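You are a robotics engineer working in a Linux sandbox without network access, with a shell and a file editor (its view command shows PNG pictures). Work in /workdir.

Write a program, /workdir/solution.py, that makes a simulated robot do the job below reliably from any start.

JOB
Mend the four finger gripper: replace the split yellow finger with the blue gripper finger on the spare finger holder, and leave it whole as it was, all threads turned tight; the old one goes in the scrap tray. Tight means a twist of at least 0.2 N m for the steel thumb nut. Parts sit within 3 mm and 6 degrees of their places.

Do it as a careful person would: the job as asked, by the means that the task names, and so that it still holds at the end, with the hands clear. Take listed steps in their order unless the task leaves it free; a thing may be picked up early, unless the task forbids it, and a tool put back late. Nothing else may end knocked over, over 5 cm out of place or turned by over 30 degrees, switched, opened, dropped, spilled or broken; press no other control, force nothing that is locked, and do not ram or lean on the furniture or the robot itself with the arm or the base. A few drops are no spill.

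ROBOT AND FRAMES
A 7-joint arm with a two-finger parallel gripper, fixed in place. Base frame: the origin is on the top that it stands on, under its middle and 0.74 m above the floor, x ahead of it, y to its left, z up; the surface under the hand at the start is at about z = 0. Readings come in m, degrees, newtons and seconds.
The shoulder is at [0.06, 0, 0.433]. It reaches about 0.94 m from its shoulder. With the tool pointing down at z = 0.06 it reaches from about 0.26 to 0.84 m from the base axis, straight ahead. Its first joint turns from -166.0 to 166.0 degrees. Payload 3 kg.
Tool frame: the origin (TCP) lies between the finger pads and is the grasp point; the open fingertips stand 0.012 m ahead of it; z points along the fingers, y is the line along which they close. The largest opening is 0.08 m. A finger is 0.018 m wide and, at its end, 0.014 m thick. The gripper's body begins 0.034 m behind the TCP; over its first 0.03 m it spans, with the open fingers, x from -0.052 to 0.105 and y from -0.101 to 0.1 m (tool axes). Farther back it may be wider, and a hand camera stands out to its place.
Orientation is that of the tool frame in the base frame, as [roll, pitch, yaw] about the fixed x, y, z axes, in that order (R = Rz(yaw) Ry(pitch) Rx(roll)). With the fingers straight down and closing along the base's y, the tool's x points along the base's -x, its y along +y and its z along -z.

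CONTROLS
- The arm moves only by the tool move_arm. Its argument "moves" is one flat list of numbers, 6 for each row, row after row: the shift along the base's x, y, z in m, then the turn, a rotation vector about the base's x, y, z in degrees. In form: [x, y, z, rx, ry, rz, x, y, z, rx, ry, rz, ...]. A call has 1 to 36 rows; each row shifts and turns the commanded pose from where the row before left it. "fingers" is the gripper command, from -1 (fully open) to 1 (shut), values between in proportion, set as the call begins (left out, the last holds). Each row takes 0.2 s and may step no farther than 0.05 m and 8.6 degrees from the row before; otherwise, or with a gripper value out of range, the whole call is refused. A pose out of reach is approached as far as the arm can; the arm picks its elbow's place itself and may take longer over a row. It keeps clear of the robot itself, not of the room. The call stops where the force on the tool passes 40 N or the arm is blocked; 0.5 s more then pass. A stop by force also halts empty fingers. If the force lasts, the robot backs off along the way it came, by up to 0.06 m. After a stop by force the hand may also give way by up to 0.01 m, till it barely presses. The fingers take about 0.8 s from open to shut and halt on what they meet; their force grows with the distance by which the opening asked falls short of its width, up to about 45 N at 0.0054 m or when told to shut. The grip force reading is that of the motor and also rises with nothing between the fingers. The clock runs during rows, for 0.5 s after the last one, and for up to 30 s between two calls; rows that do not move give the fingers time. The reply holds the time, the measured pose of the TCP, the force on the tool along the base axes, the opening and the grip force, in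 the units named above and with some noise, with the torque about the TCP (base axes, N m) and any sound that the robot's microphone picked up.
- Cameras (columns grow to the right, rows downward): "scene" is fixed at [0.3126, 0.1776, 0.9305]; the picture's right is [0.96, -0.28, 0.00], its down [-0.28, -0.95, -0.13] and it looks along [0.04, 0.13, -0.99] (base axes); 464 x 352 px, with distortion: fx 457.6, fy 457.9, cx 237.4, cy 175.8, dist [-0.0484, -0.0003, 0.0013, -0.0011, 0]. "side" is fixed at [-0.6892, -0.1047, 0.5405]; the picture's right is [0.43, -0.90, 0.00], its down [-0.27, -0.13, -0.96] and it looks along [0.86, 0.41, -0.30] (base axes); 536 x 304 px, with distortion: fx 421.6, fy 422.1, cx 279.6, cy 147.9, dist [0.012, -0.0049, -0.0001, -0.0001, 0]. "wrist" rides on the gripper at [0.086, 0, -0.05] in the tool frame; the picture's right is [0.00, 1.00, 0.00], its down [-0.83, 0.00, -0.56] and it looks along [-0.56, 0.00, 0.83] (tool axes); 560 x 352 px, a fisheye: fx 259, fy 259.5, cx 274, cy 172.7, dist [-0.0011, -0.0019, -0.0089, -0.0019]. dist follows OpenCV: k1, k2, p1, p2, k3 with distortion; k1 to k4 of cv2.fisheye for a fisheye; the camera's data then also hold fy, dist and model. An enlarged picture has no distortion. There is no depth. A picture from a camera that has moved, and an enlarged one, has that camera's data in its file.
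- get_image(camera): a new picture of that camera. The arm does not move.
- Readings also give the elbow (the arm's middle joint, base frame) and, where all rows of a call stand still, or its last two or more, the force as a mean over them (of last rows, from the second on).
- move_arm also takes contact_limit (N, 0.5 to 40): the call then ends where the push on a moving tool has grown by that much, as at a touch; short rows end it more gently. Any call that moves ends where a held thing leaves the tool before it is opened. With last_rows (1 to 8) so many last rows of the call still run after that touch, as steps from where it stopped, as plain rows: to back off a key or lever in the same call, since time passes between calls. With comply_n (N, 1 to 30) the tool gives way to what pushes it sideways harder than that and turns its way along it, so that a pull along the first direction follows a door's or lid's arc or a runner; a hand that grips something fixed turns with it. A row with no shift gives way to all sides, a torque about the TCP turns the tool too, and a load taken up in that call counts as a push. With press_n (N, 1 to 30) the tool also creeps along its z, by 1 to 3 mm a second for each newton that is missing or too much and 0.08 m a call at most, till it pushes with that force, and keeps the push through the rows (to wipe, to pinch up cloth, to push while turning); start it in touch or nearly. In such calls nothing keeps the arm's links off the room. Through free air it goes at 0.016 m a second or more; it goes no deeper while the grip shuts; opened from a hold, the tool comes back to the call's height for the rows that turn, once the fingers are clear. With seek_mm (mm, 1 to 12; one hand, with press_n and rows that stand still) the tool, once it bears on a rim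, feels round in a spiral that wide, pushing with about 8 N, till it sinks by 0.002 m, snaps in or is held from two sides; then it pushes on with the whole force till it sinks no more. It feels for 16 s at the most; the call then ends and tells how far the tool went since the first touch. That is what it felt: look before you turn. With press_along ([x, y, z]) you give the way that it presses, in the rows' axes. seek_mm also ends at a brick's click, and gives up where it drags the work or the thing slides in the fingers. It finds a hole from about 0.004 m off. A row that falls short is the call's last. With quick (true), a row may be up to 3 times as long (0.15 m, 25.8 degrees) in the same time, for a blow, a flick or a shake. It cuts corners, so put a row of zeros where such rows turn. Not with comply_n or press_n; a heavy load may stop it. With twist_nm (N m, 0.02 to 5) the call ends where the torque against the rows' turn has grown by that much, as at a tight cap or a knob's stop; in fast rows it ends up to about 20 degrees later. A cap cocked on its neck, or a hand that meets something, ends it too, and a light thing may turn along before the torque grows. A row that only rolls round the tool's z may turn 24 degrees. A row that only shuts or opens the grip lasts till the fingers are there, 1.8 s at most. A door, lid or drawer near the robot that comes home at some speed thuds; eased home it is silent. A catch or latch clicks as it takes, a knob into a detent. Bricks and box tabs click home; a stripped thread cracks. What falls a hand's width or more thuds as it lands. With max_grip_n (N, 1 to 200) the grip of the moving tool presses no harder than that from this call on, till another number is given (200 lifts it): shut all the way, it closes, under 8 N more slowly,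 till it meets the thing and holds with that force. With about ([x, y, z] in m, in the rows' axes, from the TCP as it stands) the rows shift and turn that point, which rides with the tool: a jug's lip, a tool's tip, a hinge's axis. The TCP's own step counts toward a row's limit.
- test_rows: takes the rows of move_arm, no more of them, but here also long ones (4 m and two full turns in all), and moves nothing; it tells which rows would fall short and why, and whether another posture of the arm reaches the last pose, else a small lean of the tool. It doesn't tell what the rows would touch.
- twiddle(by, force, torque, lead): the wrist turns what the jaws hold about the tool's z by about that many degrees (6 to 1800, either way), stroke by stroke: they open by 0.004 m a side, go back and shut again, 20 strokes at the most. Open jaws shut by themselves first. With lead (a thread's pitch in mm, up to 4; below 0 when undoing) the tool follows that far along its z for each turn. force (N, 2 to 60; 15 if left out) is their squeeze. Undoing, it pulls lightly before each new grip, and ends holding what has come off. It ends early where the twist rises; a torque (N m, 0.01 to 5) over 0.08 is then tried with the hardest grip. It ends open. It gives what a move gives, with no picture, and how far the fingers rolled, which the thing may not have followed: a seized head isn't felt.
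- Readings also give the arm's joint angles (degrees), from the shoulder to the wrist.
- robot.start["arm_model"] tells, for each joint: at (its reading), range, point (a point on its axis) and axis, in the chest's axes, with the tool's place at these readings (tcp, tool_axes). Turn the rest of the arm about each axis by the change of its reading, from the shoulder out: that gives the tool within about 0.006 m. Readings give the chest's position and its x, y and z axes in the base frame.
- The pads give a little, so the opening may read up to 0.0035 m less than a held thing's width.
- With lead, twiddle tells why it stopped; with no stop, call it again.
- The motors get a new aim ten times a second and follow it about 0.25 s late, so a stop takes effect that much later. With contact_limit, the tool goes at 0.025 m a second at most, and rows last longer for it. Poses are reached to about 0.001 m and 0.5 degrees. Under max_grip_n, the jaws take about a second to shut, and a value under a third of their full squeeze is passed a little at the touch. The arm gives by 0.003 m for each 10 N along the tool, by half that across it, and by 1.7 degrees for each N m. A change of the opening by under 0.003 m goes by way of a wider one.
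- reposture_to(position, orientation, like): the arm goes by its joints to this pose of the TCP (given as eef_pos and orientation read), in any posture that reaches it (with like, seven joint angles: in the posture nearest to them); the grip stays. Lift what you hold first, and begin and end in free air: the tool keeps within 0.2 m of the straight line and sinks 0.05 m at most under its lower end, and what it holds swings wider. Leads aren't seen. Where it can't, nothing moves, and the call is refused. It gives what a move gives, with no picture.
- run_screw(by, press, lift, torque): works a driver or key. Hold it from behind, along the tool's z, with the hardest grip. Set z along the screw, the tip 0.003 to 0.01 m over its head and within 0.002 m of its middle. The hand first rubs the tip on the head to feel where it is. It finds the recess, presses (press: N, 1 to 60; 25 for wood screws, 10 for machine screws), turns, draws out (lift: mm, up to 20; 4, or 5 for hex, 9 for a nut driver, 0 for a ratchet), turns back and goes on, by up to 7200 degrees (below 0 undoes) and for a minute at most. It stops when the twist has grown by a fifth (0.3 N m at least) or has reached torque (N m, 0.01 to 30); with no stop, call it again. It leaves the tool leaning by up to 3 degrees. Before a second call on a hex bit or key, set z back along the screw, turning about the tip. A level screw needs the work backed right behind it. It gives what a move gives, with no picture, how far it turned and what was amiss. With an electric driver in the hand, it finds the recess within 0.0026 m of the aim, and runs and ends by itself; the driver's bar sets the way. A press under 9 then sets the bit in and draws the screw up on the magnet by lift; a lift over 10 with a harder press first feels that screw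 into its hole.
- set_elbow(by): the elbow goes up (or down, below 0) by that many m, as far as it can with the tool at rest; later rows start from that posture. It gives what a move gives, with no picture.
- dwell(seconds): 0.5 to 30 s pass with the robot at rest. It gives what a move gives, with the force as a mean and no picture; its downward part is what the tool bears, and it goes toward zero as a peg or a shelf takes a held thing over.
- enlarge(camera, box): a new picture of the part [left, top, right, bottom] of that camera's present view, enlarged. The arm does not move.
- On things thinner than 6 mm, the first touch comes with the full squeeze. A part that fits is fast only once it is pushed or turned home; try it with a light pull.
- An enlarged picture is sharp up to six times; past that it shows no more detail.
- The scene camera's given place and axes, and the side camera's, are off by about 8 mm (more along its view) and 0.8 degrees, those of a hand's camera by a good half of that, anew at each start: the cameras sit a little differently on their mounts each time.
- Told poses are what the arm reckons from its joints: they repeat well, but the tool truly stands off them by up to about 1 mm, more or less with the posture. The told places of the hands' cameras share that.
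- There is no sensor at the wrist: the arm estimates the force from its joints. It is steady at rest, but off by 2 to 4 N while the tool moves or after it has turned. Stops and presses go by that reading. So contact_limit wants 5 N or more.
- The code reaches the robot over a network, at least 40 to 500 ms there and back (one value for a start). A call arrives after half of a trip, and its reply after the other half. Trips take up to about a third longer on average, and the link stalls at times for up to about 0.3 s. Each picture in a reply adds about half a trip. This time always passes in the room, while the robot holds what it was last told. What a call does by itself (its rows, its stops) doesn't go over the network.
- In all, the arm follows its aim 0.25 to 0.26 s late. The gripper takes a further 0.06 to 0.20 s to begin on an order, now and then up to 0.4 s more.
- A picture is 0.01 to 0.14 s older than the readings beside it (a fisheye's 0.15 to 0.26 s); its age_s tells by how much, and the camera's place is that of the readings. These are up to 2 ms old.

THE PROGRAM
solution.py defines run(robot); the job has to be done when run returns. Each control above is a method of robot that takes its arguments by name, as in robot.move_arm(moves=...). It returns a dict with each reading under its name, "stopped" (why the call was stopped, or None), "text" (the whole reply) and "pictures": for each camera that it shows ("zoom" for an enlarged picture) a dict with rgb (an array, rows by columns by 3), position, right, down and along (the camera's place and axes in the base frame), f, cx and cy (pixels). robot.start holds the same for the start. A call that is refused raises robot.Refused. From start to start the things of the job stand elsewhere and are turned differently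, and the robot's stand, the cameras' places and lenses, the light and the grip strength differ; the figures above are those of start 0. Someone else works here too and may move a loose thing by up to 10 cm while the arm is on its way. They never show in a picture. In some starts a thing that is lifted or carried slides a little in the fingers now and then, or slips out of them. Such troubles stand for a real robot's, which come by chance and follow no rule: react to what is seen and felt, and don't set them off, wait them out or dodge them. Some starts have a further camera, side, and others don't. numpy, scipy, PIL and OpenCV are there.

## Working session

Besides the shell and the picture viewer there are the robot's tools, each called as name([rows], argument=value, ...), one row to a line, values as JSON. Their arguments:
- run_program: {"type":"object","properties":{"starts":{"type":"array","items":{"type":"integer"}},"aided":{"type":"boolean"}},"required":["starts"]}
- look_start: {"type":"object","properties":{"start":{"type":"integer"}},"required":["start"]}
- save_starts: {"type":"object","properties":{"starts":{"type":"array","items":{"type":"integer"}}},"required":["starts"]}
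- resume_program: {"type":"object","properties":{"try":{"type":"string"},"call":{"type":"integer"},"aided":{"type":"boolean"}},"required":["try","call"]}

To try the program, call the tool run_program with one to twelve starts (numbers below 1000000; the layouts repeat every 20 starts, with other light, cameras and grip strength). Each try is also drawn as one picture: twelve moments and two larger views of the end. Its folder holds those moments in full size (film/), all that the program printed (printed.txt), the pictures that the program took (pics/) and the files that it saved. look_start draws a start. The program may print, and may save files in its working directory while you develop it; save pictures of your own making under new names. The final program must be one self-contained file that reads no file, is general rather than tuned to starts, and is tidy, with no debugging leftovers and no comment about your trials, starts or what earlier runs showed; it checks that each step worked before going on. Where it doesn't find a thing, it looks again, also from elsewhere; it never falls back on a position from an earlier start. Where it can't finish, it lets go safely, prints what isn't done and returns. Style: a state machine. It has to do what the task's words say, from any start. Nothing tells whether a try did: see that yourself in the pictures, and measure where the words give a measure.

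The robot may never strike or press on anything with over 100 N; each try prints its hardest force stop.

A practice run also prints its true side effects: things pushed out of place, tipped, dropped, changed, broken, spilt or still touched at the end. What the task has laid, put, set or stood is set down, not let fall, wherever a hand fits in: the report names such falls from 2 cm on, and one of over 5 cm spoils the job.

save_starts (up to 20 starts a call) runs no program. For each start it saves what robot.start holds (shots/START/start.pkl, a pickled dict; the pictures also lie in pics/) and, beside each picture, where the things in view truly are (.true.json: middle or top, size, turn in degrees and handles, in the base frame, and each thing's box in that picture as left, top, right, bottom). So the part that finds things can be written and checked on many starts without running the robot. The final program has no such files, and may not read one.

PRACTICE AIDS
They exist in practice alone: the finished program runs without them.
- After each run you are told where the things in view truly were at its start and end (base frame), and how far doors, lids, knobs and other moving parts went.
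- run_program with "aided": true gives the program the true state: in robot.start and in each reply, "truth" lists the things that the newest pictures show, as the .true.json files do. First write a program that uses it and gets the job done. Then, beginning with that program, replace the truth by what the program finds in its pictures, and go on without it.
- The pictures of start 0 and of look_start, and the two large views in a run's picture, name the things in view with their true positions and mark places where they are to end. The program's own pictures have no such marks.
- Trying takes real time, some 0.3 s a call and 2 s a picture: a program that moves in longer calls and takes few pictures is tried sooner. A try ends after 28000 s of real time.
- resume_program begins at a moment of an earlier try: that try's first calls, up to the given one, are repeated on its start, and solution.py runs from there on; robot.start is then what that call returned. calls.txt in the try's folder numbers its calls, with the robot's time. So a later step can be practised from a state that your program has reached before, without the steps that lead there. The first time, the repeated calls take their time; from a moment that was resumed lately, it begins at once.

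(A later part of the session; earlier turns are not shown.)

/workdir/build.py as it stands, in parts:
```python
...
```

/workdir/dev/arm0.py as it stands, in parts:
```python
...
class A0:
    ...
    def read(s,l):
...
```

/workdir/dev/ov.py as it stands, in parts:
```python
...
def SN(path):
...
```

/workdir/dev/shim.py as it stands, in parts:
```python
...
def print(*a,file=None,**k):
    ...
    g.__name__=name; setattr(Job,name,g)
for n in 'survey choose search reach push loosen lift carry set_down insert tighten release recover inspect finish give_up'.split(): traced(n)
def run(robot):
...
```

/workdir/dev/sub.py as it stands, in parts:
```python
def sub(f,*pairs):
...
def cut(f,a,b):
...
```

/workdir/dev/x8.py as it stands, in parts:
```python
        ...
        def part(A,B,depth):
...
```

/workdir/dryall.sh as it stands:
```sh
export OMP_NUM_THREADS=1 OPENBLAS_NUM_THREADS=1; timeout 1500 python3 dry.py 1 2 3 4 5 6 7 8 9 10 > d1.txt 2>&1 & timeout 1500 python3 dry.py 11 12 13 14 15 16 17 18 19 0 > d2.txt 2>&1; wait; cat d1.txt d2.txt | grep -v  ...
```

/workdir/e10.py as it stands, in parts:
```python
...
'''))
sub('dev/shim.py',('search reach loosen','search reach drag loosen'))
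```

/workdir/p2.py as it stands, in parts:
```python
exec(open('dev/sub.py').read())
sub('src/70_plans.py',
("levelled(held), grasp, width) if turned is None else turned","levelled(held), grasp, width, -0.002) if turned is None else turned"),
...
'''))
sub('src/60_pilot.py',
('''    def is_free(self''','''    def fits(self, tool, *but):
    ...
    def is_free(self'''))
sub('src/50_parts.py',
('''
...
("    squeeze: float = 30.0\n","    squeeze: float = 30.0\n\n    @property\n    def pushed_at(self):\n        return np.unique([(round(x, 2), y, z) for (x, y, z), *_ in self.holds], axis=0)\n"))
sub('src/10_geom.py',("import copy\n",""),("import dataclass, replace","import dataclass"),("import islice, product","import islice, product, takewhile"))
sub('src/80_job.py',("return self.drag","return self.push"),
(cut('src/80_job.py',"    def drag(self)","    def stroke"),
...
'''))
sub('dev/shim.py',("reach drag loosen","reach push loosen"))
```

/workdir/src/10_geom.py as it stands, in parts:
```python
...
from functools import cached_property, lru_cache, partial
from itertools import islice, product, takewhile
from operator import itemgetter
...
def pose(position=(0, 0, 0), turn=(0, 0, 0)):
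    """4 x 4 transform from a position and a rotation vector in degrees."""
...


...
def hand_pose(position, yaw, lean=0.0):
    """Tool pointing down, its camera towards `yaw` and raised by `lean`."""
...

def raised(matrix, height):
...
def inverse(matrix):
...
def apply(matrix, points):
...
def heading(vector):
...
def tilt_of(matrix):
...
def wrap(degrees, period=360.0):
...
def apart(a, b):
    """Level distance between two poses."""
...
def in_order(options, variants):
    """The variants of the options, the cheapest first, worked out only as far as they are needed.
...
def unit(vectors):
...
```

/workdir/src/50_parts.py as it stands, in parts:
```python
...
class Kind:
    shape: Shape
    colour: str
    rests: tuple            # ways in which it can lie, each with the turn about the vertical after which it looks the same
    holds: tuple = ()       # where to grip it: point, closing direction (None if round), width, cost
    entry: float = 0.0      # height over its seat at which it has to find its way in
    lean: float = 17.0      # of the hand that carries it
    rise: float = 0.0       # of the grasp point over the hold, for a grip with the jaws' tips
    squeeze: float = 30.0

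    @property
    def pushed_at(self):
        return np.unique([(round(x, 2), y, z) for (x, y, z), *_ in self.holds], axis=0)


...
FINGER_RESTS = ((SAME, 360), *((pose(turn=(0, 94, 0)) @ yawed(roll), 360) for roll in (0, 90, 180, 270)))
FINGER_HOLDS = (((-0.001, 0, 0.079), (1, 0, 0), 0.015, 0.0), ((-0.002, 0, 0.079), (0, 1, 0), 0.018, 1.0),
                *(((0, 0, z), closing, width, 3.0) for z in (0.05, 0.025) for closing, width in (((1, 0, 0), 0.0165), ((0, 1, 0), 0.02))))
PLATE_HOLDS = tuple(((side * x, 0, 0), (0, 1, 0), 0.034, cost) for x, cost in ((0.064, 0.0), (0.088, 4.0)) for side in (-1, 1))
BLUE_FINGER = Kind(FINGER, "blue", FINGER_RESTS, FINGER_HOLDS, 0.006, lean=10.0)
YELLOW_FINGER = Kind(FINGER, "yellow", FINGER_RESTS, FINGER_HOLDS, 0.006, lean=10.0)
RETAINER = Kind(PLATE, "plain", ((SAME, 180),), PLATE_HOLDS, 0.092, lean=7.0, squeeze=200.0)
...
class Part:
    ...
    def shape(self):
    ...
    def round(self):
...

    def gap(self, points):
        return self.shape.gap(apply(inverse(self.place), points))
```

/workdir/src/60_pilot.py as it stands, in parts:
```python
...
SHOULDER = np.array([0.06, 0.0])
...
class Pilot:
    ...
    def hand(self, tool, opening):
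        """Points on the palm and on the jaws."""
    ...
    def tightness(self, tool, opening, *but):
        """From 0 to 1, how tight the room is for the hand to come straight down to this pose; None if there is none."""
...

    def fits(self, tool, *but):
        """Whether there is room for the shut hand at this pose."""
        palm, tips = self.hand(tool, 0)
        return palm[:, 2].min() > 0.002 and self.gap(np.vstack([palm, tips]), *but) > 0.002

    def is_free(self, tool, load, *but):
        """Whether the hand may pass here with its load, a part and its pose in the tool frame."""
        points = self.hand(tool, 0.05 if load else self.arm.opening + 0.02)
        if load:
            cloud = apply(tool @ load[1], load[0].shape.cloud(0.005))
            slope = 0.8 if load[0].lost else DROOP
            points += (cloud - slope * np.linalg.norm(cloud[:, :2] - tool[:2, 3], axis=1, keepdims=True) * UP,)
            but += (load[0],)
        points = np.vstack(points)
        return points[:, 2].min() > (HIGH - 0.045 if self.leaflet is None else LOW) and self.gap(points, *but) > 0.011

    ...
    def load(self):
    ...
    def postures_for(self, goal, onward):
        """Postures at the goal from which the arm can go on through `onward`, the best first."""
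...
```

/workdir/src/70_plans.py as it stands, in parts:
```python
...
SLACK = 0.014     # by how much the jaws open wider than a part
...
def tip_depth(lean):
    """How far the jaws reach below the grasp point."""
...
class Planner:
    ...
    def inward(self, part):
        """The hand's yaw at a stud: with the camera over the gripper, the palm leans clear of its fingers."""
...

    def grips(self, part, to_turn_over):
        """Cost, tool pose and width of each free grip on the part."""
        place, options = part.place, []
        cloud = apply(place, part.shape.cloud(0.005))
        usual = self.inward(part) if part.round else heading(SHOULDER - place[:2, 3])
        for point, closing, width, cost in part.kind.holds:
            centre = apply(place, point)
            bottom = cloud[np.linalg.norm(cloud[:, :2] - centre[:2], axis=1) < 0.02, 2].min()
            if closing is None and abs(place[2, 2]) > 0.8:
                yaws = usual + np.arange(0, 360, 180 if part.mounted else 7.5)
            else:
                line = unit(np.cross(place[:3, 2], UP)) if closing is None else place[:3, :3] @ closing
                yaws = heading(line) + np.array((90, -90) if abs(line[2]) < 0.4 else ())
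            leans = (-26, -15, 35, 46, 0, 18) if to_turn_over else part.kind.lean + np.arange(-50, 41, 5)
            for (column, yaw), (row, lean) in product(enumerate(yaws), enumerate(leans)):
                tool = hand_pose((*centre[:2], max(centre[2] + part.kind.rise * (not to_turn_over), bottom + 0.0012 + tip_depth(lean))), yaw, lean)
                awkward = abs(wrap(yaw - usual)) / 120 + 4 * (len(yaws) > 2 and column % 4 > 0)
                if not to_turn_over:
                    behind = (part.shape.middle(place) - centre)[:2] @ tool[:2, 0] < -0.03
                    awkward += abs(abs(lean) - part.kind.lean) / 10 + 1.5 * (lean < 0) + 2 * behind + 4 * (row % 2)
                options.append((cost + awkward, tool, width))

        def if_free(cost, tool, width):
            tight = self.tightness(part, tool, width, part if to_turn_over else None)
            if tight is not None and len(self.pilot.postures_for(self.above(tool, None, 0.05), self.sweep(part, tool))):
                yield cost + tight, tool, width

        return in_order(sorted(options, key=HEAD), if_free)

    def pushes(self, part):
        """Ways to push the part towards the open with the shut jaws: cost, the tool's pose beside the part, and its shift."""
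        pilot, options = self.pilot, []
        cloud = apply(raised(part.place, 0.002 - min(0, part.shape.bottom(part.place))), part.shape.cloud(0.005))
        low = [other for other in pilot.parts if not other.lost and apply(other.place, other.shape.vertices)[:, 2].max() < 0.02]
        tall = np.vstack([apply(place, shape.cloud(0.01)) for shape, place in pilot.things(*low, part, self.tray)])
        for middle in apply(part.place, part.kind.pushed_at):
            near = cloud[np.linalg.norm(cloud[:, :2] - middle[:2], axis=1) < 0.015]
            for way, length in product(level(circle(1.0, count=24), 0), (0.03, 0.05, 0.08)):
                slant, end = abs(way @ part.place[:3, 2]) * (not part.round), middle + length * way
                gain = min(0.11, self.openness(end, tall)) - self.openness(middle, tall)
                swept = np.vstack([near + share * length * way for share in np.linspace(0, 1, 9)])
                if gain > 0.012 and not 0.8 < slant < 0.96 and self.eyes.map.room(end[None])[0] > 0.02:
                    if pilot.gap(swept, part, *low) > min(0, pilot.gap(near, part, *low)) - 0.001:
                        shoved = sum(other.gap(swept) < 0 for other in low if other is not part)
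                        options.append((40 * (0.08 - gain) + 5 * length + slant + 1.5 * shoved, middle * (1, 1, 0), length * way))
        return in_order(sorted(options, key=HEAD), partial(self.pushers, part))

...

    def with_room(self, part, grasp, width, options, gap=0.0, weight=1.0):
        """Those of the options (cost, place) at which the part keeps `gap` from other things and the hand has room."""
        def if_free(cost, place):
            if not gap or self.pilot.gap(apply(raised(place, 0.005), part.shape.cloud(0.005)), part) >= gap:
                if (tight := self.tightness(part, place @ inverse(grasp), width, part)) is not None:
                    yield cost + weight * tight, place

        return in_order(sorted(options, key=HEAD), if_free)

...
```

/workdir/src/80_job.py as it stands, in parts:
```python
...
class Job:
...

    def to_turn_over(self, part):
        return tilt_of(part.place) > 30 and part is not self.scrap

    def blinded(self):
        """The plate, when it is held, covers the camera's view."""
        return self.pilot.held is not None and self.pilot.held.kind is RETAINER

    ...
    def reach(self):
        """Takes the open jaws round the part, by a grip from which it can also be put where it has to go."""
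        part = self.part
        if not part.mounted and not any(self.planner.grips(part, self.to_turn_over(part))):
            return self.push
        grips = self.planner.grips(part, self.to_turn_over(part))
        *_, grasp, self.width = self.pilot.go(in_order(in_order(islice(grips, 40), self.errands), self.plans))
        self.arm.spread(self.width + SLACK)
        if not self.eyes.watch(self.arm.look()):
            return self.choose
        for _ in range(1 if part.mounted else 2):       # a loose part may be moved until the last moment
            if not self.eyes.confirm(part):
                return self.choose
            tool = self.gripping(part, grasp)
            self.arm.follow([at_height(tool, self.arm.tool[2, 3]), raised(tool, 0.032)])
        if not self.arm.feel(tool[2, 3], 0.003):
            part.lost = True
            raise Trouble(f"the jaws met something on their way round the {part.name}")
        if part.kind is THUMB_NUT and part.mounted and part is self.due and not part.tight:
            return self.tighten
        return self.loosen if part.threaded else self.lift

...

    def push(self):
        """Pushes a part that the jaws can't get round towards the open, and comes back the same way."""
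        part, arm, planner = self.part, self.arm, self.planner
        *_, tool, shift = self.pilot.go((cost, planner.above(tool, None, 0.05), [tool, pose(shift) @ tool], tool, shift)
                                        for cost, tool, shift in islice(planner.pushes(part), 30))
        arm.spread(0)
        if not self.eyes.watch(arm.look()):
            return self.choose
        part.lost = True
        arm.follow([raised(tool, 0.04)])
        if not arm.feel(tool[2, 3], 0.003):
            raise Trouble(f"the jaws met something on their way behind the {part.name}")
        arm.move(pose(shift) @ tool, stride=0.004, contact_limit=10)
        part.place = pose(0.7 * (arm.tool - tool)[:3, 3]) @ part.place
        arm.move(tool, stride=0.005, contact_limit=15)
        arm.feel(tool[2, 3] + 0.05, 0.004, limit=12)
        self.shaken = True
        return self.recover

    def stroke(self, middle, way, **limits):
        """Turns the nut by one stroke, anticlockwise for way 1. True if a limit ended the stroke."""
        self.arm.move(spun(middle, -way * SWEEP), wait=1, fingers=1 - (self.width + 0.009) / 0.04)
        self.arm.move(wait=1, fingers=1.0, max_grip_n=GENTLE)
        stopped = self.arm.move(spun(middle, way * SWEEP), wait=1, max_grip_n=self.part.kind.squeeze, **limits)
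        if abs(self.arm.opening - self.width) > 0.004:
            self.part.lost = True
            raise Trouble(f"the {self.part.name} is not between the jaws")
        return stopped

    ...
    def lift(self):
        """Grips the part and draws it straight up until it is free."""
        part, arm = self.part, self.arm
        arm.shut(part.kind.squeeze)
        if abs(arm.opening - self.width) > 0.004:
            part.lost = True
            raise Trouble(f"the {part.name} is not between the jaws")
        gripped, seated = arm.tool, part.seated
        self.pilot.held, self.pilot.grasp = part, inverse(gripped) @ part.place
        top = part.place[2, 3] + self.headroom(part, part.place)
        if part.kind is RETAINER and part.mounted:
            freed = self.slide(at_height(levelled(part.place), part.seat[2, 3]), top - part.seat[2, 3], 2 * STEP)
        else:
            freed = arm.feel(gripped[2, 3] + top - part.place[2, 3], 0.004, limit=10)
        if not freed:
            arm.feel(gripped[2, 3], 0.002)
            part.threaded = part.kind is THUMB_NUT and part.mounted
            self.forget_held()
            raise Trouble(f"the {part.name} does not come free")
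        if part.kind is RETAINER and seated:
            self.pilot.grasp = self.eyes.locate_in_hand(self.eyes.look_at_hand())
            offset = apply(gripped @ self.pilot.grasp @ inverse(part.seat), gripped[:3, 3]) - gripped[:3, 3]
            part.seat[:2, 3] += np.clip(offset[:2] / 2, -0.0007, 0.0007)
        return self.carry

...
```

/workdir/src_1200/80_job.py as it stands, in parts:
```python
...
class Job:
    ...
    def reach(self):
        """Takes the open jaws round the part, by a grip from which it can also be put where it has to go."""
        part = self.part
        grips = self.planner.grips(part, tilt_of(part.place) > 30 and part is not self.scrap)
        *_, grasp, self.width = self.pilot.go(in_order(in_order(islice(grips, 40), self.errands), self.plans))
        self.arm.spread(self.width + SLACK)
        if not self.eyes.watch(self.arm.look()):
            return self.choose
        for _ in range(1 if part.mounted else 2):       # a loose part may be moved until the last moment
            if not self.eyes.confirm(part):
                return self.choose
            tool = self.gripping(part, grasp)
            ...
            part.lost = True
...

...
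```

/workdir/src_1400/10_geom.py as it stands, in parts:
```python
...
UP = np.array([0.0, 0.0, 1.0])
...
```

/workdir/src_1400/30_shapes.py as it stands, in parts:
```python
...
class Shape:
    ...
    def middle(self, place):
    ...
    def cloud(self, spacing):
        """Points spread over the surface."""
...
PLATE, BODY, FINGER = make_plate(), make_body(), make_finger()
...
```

View /workdir/v/nooks.png

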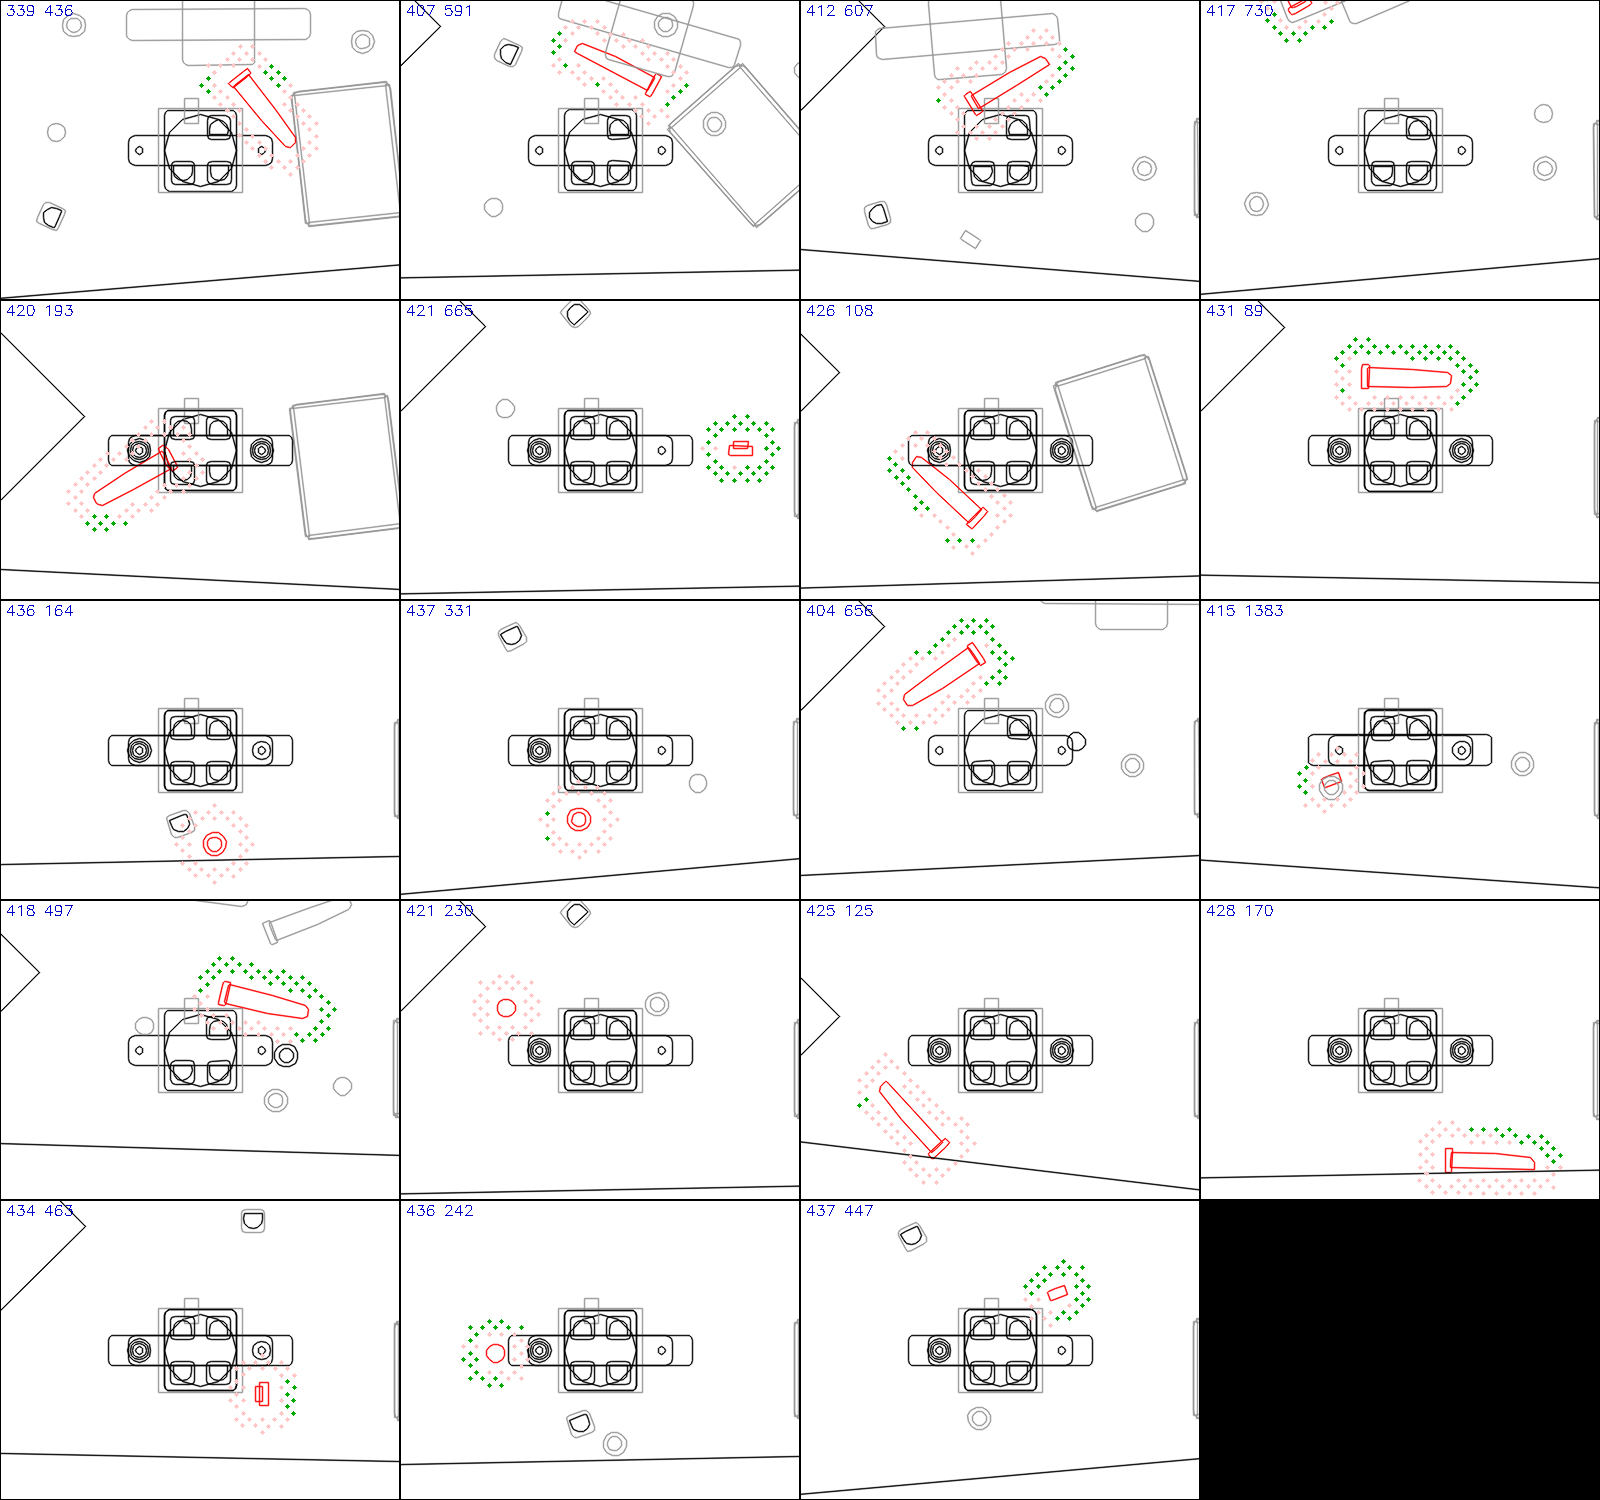

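```bash
cd /workdir; cp -r src src_push; cat > t91.py <<'E'
exec(open('dry.py').read().split("if __name__")[0]); V=True
C=json.load(open('nooks.json')); k=int(sys.argv[1])
def free(p,tool,opening,part,axial=False):
    if not axial: return p.tightness(tool,opening,part) is not None
    for back in (0,0.015,0.03,0.045):
        T=tool@pose((0,0,-back)); palm,tips=p.hand(T,opening)
        if tips[:,2].min()<0.0005 or palm[:,2].min()<0.0015 or p.gap(palm,part)<0.0015 or p.gap(tips+0.002*UP,part)<0.002: return False
    return p.tightness(T,opening,part) is not None
def can(job,part,ups=(0,),skews=(0,),zs=None,slack=SLACK,axial=False,leans=None):
    p=job.pilot; place=part.place; cloud=apply(place,part.shape.cloud(0.005)); holds=part.kind.holds
    if zs and part.shape is FINGER: holds=[((0,0,z),c,w,0) for z in zs for c,w in (((1,0,0),0.0165),((0,1,0),0.02))]
    for point,closing,width,cost in holds:
        centre=apply(place,point); bottom=cloud[np.linalg.norm(cloud[:,:2]-centre[:2],axis=1)<0.02,2].min()
        if closing is None and abs(place[2,2])>0.8: yaws=np.arange(0,360,7.5)
        else:
            line=unit(np.cross(place[:3,2],UP)) if closing is None else place[:3,:3]@closing
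            yaws=[heading(line)+a+s for a in ((90,-90) if abs(line[2])<0.4 else ()) for s in skews]
        for yaw,lean,up in product(yaws,leans or np.arange(-35,56,5),ups):
            tool=hand_pose((*centre[:2],max(centre[2],bottom+0.0012+tip_depth(lean))+up),yaw,lean)
            if free(p,tool,width+slack,part,axial) and len(p.postures_for(raised(tool,0.1),[tool])): return True
    return False
for d,n in C[k::2]:
    job=SN('%s/s%04d_reach'%(d,n)); part=job.part
    if part.mounted: continue
    r=dict(leans=can(job,part))
    if not r['leans']:
        r.update(up=can(job,part,ups=(0.008,) if part.shape is FINGER else (0.003,)),skew=can(job,part,skews=(-15,15)),skew30=can(job,part,skews=(-30,30)),ends=can(job,part,zs=(0.012,0.038,0.065,0.09)),slack=can(job,part,slack=0.006),axial=can(job,part,axial=True))
        r['all']=can(job,part,ups=(0,0.008) if part.shape is FINGER else (0,0.003),skews=(-15,0,15),zs=(0.012,0.038,0.065,0.09),slack=0.008)
        for o in job.parts:
            if o is not part and not o.lost and not o.mounted and apart(o.place,part.place)<0.2:
                o.lost=True; r['w/o '+o.name]=can(job,part); o.lost=False
    print(d[5:],n,part.name,[a for a in r if r[a]],flush=True)
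E
export OMP_NUM_THREADS=1 OPENBLAS_NUM_THREADS=1; timeout 560 python3 t91.py 0 > o1.txt 2>&1 & timeout 560 python3 t91.py 1 > o2.txt 2>&1; wait; cat o1.txt o2.txt
```

```text
048_start339 436 split yellow finger ['all']
049_start407 591 split yellow finger ['all']
049_start412 607 split yellow finger ['all']
049_start417 730 spare blue finger ['up', 'all']
050_start420 193 spare blue finger []
050_start421 665 far thumb nut ['skew', 'skew30', 'all']
050_start426 108 spare blue finger []
050_start431 89 spare blue finger []
050_start436 164 far thumb nut []
050_start437 331 far thumb nut []
049_start404 656 spare blue finger ['skew30', 'all']
049_start415 1383 near spacer []
049_start418 497 split yellow finger ['skew', 'skew30', 'ends', 'axial', 'all', 'w/o far thumb nut']
050_start421 230 far spacer []
050_start425 125 spare blue finger []
050_start428 170 spare blue finger []
050_start434 463 far thumb nut []
050_start436 242 far spacer ['axial']
050_start437 447 far spacer ['skew30', 'all']
```

```bash
cd /workdir; for d in runs/049* runs/050* runs/048*; do grep -A1 -H "not between the jaws" $d/log.txt 2>/dev/null | grep -o "^[^ ]*log.txt-\[[0-9]*" | while read l; do n=${l##*[}; echo -n "$d "; grep "^$n " $d/moves.txt | grep -o "^[0-9]* \|\] \[[^]]*\] F\|op [0-9.]* [0-9.]*" | tr '\n' ' '; grep -B4 "^\[$n .*recover" $d/log.txt | grep "lift\|loosen\|tight" | head -n1 | cut -c1-80; done; done
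cat > t92.py <<'E'
exec(open('t91.py').read().split("for d,n in C")[0])
for d,n in [c for c in C if c[0][-3:] in('339','407','412','404','418','417','431') and c[1]!=55][k::2]:
    job=SN('%s/s%04d_reach'%(d,n)); part=job.part; out=[]
    for up,skew,ends,slack in product((0,0.008),(0,15,25),(0,1),(0.014,0.011)):
        if can(job,part,ups=(up,),skews={-skew,skew},zs=(0.012,0.09) if ends else None,slack=slack): out.append('u%d s%d e%d k%d'%(up*1000,skew,ends,slack*1000))
    print(d[5:],n,part.name,out,flush=True)
E
export OMP_NUM_THREADS=1 OPENBLAS_NUM_THREADS=1; timeout 560 python3 t92.py 0 > o1.txt 2>&1 & timeout 560 python3 t92.py 1 > o2.txt 2>&1; wait; cat o1.txt o2.txt
```

```text
runs/049_start404 525  ] [180.0, -10.0, -40.9] F op 0.0139 28.7 [523 t988 cpu68] lift split yellow finger 
runs/050_start423 165  ] [179.9, -46.3, -58.8] F op 0.0129 25.9 [163 t326 cpu72] lift spare blue finger 
runs/050_start431 77  ] [179.7, -45.8, -135.2] F op 0.0 3.4 [75 t168 cpu18] lift spare blue finger 
048_start339 436 split yellow finger ['u0 s15 e1 k14', 'u0 s15 e1 k11', 'u0 s25 e1 k14', 'u0 s25 e1 k11', 'u8 s15 e1 k14', 'u8 s15 e1 k11', 'u8 s25 e1 k14', 'u8 s25 e1 k11']
049_start407 591 split yellow finger ['u8 s0 e1 k14', 'u8 s0 e1 k11', 'u8 s15 e0 k14', 'u8 s15 e0 k11', 'u8 s15 e1 k14', 'u8 s15 e1 k11', 'u8 s25 e0 k14', 'u8 s25 e0 k11', 'u8 s25 e1 k14', 'u8 s25 e1 k11']
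049_start417 730 spare blue finger ['u8 s0 e0 k14', 'u8 s0 e0 k11', 'u8 s0 e1 k14', 'u8 s0 e1 k11', 'u8 s15 e0 k14', 'u8 s15 e0 k11', 'u8 s15 e1 k14', 'u8 s15 e1 k11', 'u8 s25 e0 k14', 'u8 s25 e0 k11', 'u8 s25 e1 k14', 'u8 s25 e1 k11']
050_start431 89 spare blue finger []
049_start404 656 spare blue finger ['u0 s15 e1 k14', 'u0 s15 e1 k11', 'u0 s25 e0 k14', 'u0 s25 e0 k11', 'u0 s25 e1 k14', 'u0 s25 e1 k11', 'u8 s15 e0 k14', 'u8 s15 e0 k11', 'u8 s15 e1 k14', 'u8 s15 e1 k11', 'u8 s25 e0 k14', 'u8 s25 e0 k11', 'u8 s25 e1 k14', 'u8 s25 e1 k11']
049_start412 607 split yellow finger ['u8 s0 e0 k11', 'u8 s15 e0 k14', 'u8 s15 e0 k11', 'u8 s25 e0 k14', 'u8 s25 e0 k11', 'u8 s25 e1 k14', 'u8 s25 e1 k11']
049_start418 497 split yellow finger ['u0 s0 e1 k14', 'u0 s0 e1 k11', 'u0 s15 e0 k14', 'u0 s15 e0 k11', 'u0 s15 e1 k14', 'u0 s15 e1 k11', 'u0 s25 e0 k14', 'u0 s25 e0 k11', 'u0 s25 e1 k14', 'u0 s25 e1 k11', 'u8 s0 e1 k14', 'u8 s0 e1 k11', 'u8 s15 e0 k14', 'u8 s15 e0 k11', 'u8 s15 e1 k14', 'u8 s15 e1 k11', 'u8 s25 e0 k14', 'u8 s25 e0 k11', 'u8 s25 e1 k14', 'u8 s25 e1 k11']
```

```bash
cd /workdir; cat > p3.py <<'E'
exec(open('dev/sub.py').read())
sub('src/70_plans.py',(cut('src/70_plans.py',"    def pushes(self","    def with_room"),''),
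(cut('src/70_plans.py',"    def grips(self","        def if_free(cost, tool, width)"),
'''    def grips(self, part, to_turn_over):
        """Cost, tool pose and width of each free grip on the part. Shallow and skewed grips are a last resort."""
        place, options = part.place, []
        cloud, lying = apply(place, part.shape.cloud(0.005)), abs(place[2, 2]) <= 0.8
        usual = self.inward(part) if part.round else heading(SHOULDER - place[:2, 3])
        leans = (-26, -15, 35, 46, 0, 18) if to_turn_over else part.kind.lean + np.arange(-50, 41, 5)
        makeshifts = list(product((0, 15, -15)[:1 + 2 * lying], (False, True)[:2 - part.mounted]))
        for point, closing, width, cost in part.kind.holds:
            centre = apply(place, point)
            bottom = cloud[np.linalg.norm(cloud[:, :2] - centre[:2], axis=1) < 0.02, 2].min()
            if closing is None and not lying:
                yaws = usual + np.arange(0, 360, 180 if part.mounted else 7.5)
            else:
                line = unit(np.cross(place[:3, 2], UP)) if closing is None else place[:3, :3] @ closing
                yaws = heading(line) + np.array((90, -90) if abs(line[2]) < 0.4 else ())
            for (column, yaw), (row, lean), (skew, shallow) in product(enumerate(yaws), enumerate(leans), makeshifts):
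                tips = centre[2] - 0.0025 if shallow else bottom + 0.0012
                tool = hand_pose((*centre[:2], max(centre[2] + part.kind.rise * (not to_turn_over), tips + tip_depth(lean))), yaw + skew, lean)
                awkward = abs(wrap(yaw - usual)) / 120 + 4 * (len(yaws) > 2 and column % 4 > 0) + 9 * (skew != 0) + 11 * shallow
                if not to_turn_over:
                    behind = (part.shape.middle(place) - centre)[:2] @ tool[:2, 0] < -0.03
                    awkward += abs(abs(lean) - part.kind.lean) / 10 + 1.5 * (lean < 0) + 2 * behind + 4 * (row % 2)
                options.append((cost + awkward, tool, width + 0.0015 * (skew != 0)))

'''))
sub('src/60_pilot.py',(cut('src/60_pilot.py',"    def fits(self","    def is_free"),''))
sub('src/50_parts.py',(cut('src/50_parts.py',"\n    @property\n    def pushed_at","\n\nON_SIDE"),''),
('''
    def gap(self, points):
        return self.shape.gap(apply(inverse(self.place), points))
''',''),
(cut('src/50_parts.py',"FINGER_HOLDS = ","PLATE_HOLDS ="),
'''FINGER_HOLDS = (((-0.001, 0, 0.079), (1, 0, 0), 0.015, 0.0), ((-0.002, 0, 0.079), (0, 1, 0), 0.018, 1.0),
                *(((0, 0, z), (1, 0, 0), width, cost) for z, width, cost in ((0.05, 0.0165, 3.0), (0.025, 0.0165, 3.0), (0.003, 0.026, 9.0))),
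                *(((0, 0, z), (0, 1, 0), width, cost) for z, width, cost in ((0.05, 0.02, 3.0), (0.025, 0.02, 3.0), (0.003, 0.026, 9.0))),
                ((-0.0015, 0, 0.09), (1, 0, 0), 0.014, 9.0), ((-0.002, 0, 0.09), (0, 1, 0), 0.016, 9.0))
'''))
sub('src/10_geom.py',("import islice, product, takewhile","import islice, product"))
sub('src/80_job.py',(cut('src/80_job.py',"    def push(self)","    def stroke"),''),
('''        if not part.mounted and not any(self.planner.grips(part, self.to_turn_over(part))):
            return self.push
        grips = self.planner.grips(part, self.to_turn_over(part))
''','''        grips = self.planner.grips(part, tilt_of(part.place) > 30 and part is not self.scrap)
'''),
(cut('src/80_job.py',"    def to_turn_over(self","    def blinded"),''),
('''        self.pilot.held, self.pilot.grasp = part, inverse(gripped) @ part.place
        top =''','''        self.pilot.held, self.pilot.grasp = part, inverse(gripped) @ part.place
        part.lost = abs(self.pilot.grasp[1, 2]) > 0.17 and not part.mounted      # gripped askew, it may have turned
        top ='''))
sub('dev/shim.py',("reach push loosen","reach loosen"))
E
python3 p3.py; cat > t93.py <<'E'
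exec(open('dry.py').read().split("if __name__")[0]); V=True
C=json.load(open('nooks.json')); k=int(sys.argv[1])
for d,n in C[k::2]:
    job=SN('%s/s%04d_reach'%(d,n)); B=job.eyes.base; part=job.part; t=time.time()
    grips=job.planner.grips(part,tilt_of(part.place)>30 and part is not job.scrap); got=None
    for c,goal,on,grasp,w in in_order(in_order(islice(grips,40),job.errands),job.plans):
        if len(job.pilot.postures_for(goal,on)): got=1; break
    if got:
        tool=part.place@inverse(grasp); T=inverse(B)@tool; print(d[5:],n,part.name,'%.1f'%c,'hold',inverse(grasp)[:3,3].round(3),'tips %.4f'%job.pilot.hand(tool,0.02)[1][:,2].min(),'skew %.0f'%np.degrees(np.arcsin(grasp[1,2])),'yaw %.0f lean %.0f'%(heading(T[:3,0]),np.degrees(np.arcsin(T[2,0]))),w,'%.0fs'%(time.time()-t),flush=True)
    else: print(d[5:],n,part.name,'NONE %.0fs'%(time.time()-t),flush=True)
E
export OMP_NUM_THREADS=1 OPENBLAS_NUM_THREADS=1; timeout 560 python3 t93.py 0 > o1.txt 2>&1 & timeout 560 python3 t93.py 1 > o2.txt 2>&1; wait; cat o1.txt o2.txt
```

```text
048_start339 436 split yellow finger 33.1 hold [ 0.012 -0.     0.002] tips 0.0116 skew -15 yaw -67 lean 30 0.0275 6s
049_start407 591 split yellow finger NONE 3s
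049_start412 607 split yellow finger 28.0 hold [-0.001  0.012  0.078] tips 0.0052 skew -15 yaw -133 lean 50 0.0165 5s
049_start417 730 spare blue finger 21.7 hold [-0.001  0.012  0.078] tips 0.0049 skew -0 yaw -62 lean 46 0.015 29s
050_start420 193 spare blue finger NONE 1s
050_start421 665 far thumb nut 17.4 hold [-0.003 -0.     0.002] tips 0.0009 skew -15 yaw 104 lean 35 0.027100000000000003 2s
050_start426 108 spare blue finger NONE 1s
050_start431 89 spare blue finger NONE 1s
050_start436 164 far thumb nut NONE 5s
050_start437 331 far thumb nut NONE 5s
049_start404 656 spare blue finger 33.1 hold [-0.003  0.     0.003] tips 0.0021 skew 15 yaw -131 lean 35 0.0275 2s
049_start412 55 far thumb nut 1.7 hold [0.   0.   0.01] tips 0.0937 skew 0 yaw -180 lean 14 0.0256 4s
049_start415 1383 near spacer NONE 0s
049_start418 497 split yellow finger 17.7 hold [-0.01  -0.     0.078] tips 0.0035 skew -15 yaw -178 lean 40 0.0195 6s
050_start421 230 far spacer NONE 5s
050_start425 125 spare blue finger NONE 1s
050_start428 170 spare blue finger NONE 1s
050_start434 463 far thumb nut NONE 0s
050_start436 242 far spacer NONE 5s
050_start437 447 far spacer 28.3 hold [-0.012  0.     0.   ] tips 0.0073 skew -15 yaw 96 lean -26 0.021500000000000002 6s
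```

```bash
cd /workdir; cat > t94.py <<'E'
exec(open('t91.py').read().split("for d,n in C")[0])
job=SN('runs/049_start407/s0591_reach'); part=job.part; p=job.pilot; B=job.eyes.base
print(len(list(job.planner.grips(part,False))),len(list(job.planner.grips(part,True))))
place=part.place; cloud=apply(place,part.shape.cloud(0.005))
for point,closing,width,cost in part.kind.holds:
    centre=apply(place,point); line=place[:3,:3]@closing
    if abs(line[2])>=0.4: continue
    for a,s,lean in product((90,-90),(0,15,-15),range(-40,56,5)):
        tool=hand_pose((*centre[:2],centre[2]-0.0025+tip_depth(lean)),heading(line)+a+s,lean)
        if p.tightness(tool,width+SLACK,part) is not None: print(point,centre[2].round(4),a,s,lean,p.tightness(tool,width+SLACK),len(p.postures_for(raised(tool,0.1),[tool])))
E
python3 t94.py 0 | head -n 30
```

```text
0 0
```

```bash
cd /workdir; sed -i 's/timeout 1500/timeout 570/g' dryall.sh; export OMP_NUM_THREADS=1 OPENBLAS_NUM_THREADS=1; timeout 500 python3 dry.py 0 1 13 > d1.txt 2>&1 & timeout 500 python3 dry.py 14 19 12 > d2.txt 2>&1; wait; cat d1.txt d2.txt | grep -v Done; echo; grep "^\(0\|1\|12\|13\|14\|19\) " dall.txt
```

```text
0 picks 12 reps 81 HELD ['spare blue finger'] top 0.19 margin 2 cpu 114 [] {('change_posture', 'far thumb nut', 3)}
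1 picks 12 reps 35 HELD [] top 0.16 margin 3 cpu 80 [] 
cramped 4
13 picks 12 reps 46 HELD [] top 0.15 margin 2 cpu 120 [] {('loosen', 'near thumb nut', 6)}
14 picks 12 reps 48 HELD [] top 0.19 margin 4 cpu 102 [] 
19 picks 12 reps 43 HELD [] top 0.14 margin 4 cpu 110 [] 
12 picks 12 reps 60 HELD [] top 0.15 margin 3 cpu 137 [] 

1 picks 12 reps 18 margin 5 cpu 33 [] 
12 picks 12 reps 24 margin 4 cpu 35 [] 
13 picks 13 reps 30 margin 3 cpu 38 [] 
14 picks 12 reps 9 margin 3 cpu 32 [] 
19 picks 12 reps 12 margin 3 cpu 36 [] 
0 picks 12 reps 24 margin 5 cpu 35 [] 
```

```bash
cd /workdir; python3 build.py && cp -r src src_1510 && df -h . | tail -n1
```

```text
/dev/vda        252G  8.0G   74G  10% /
```

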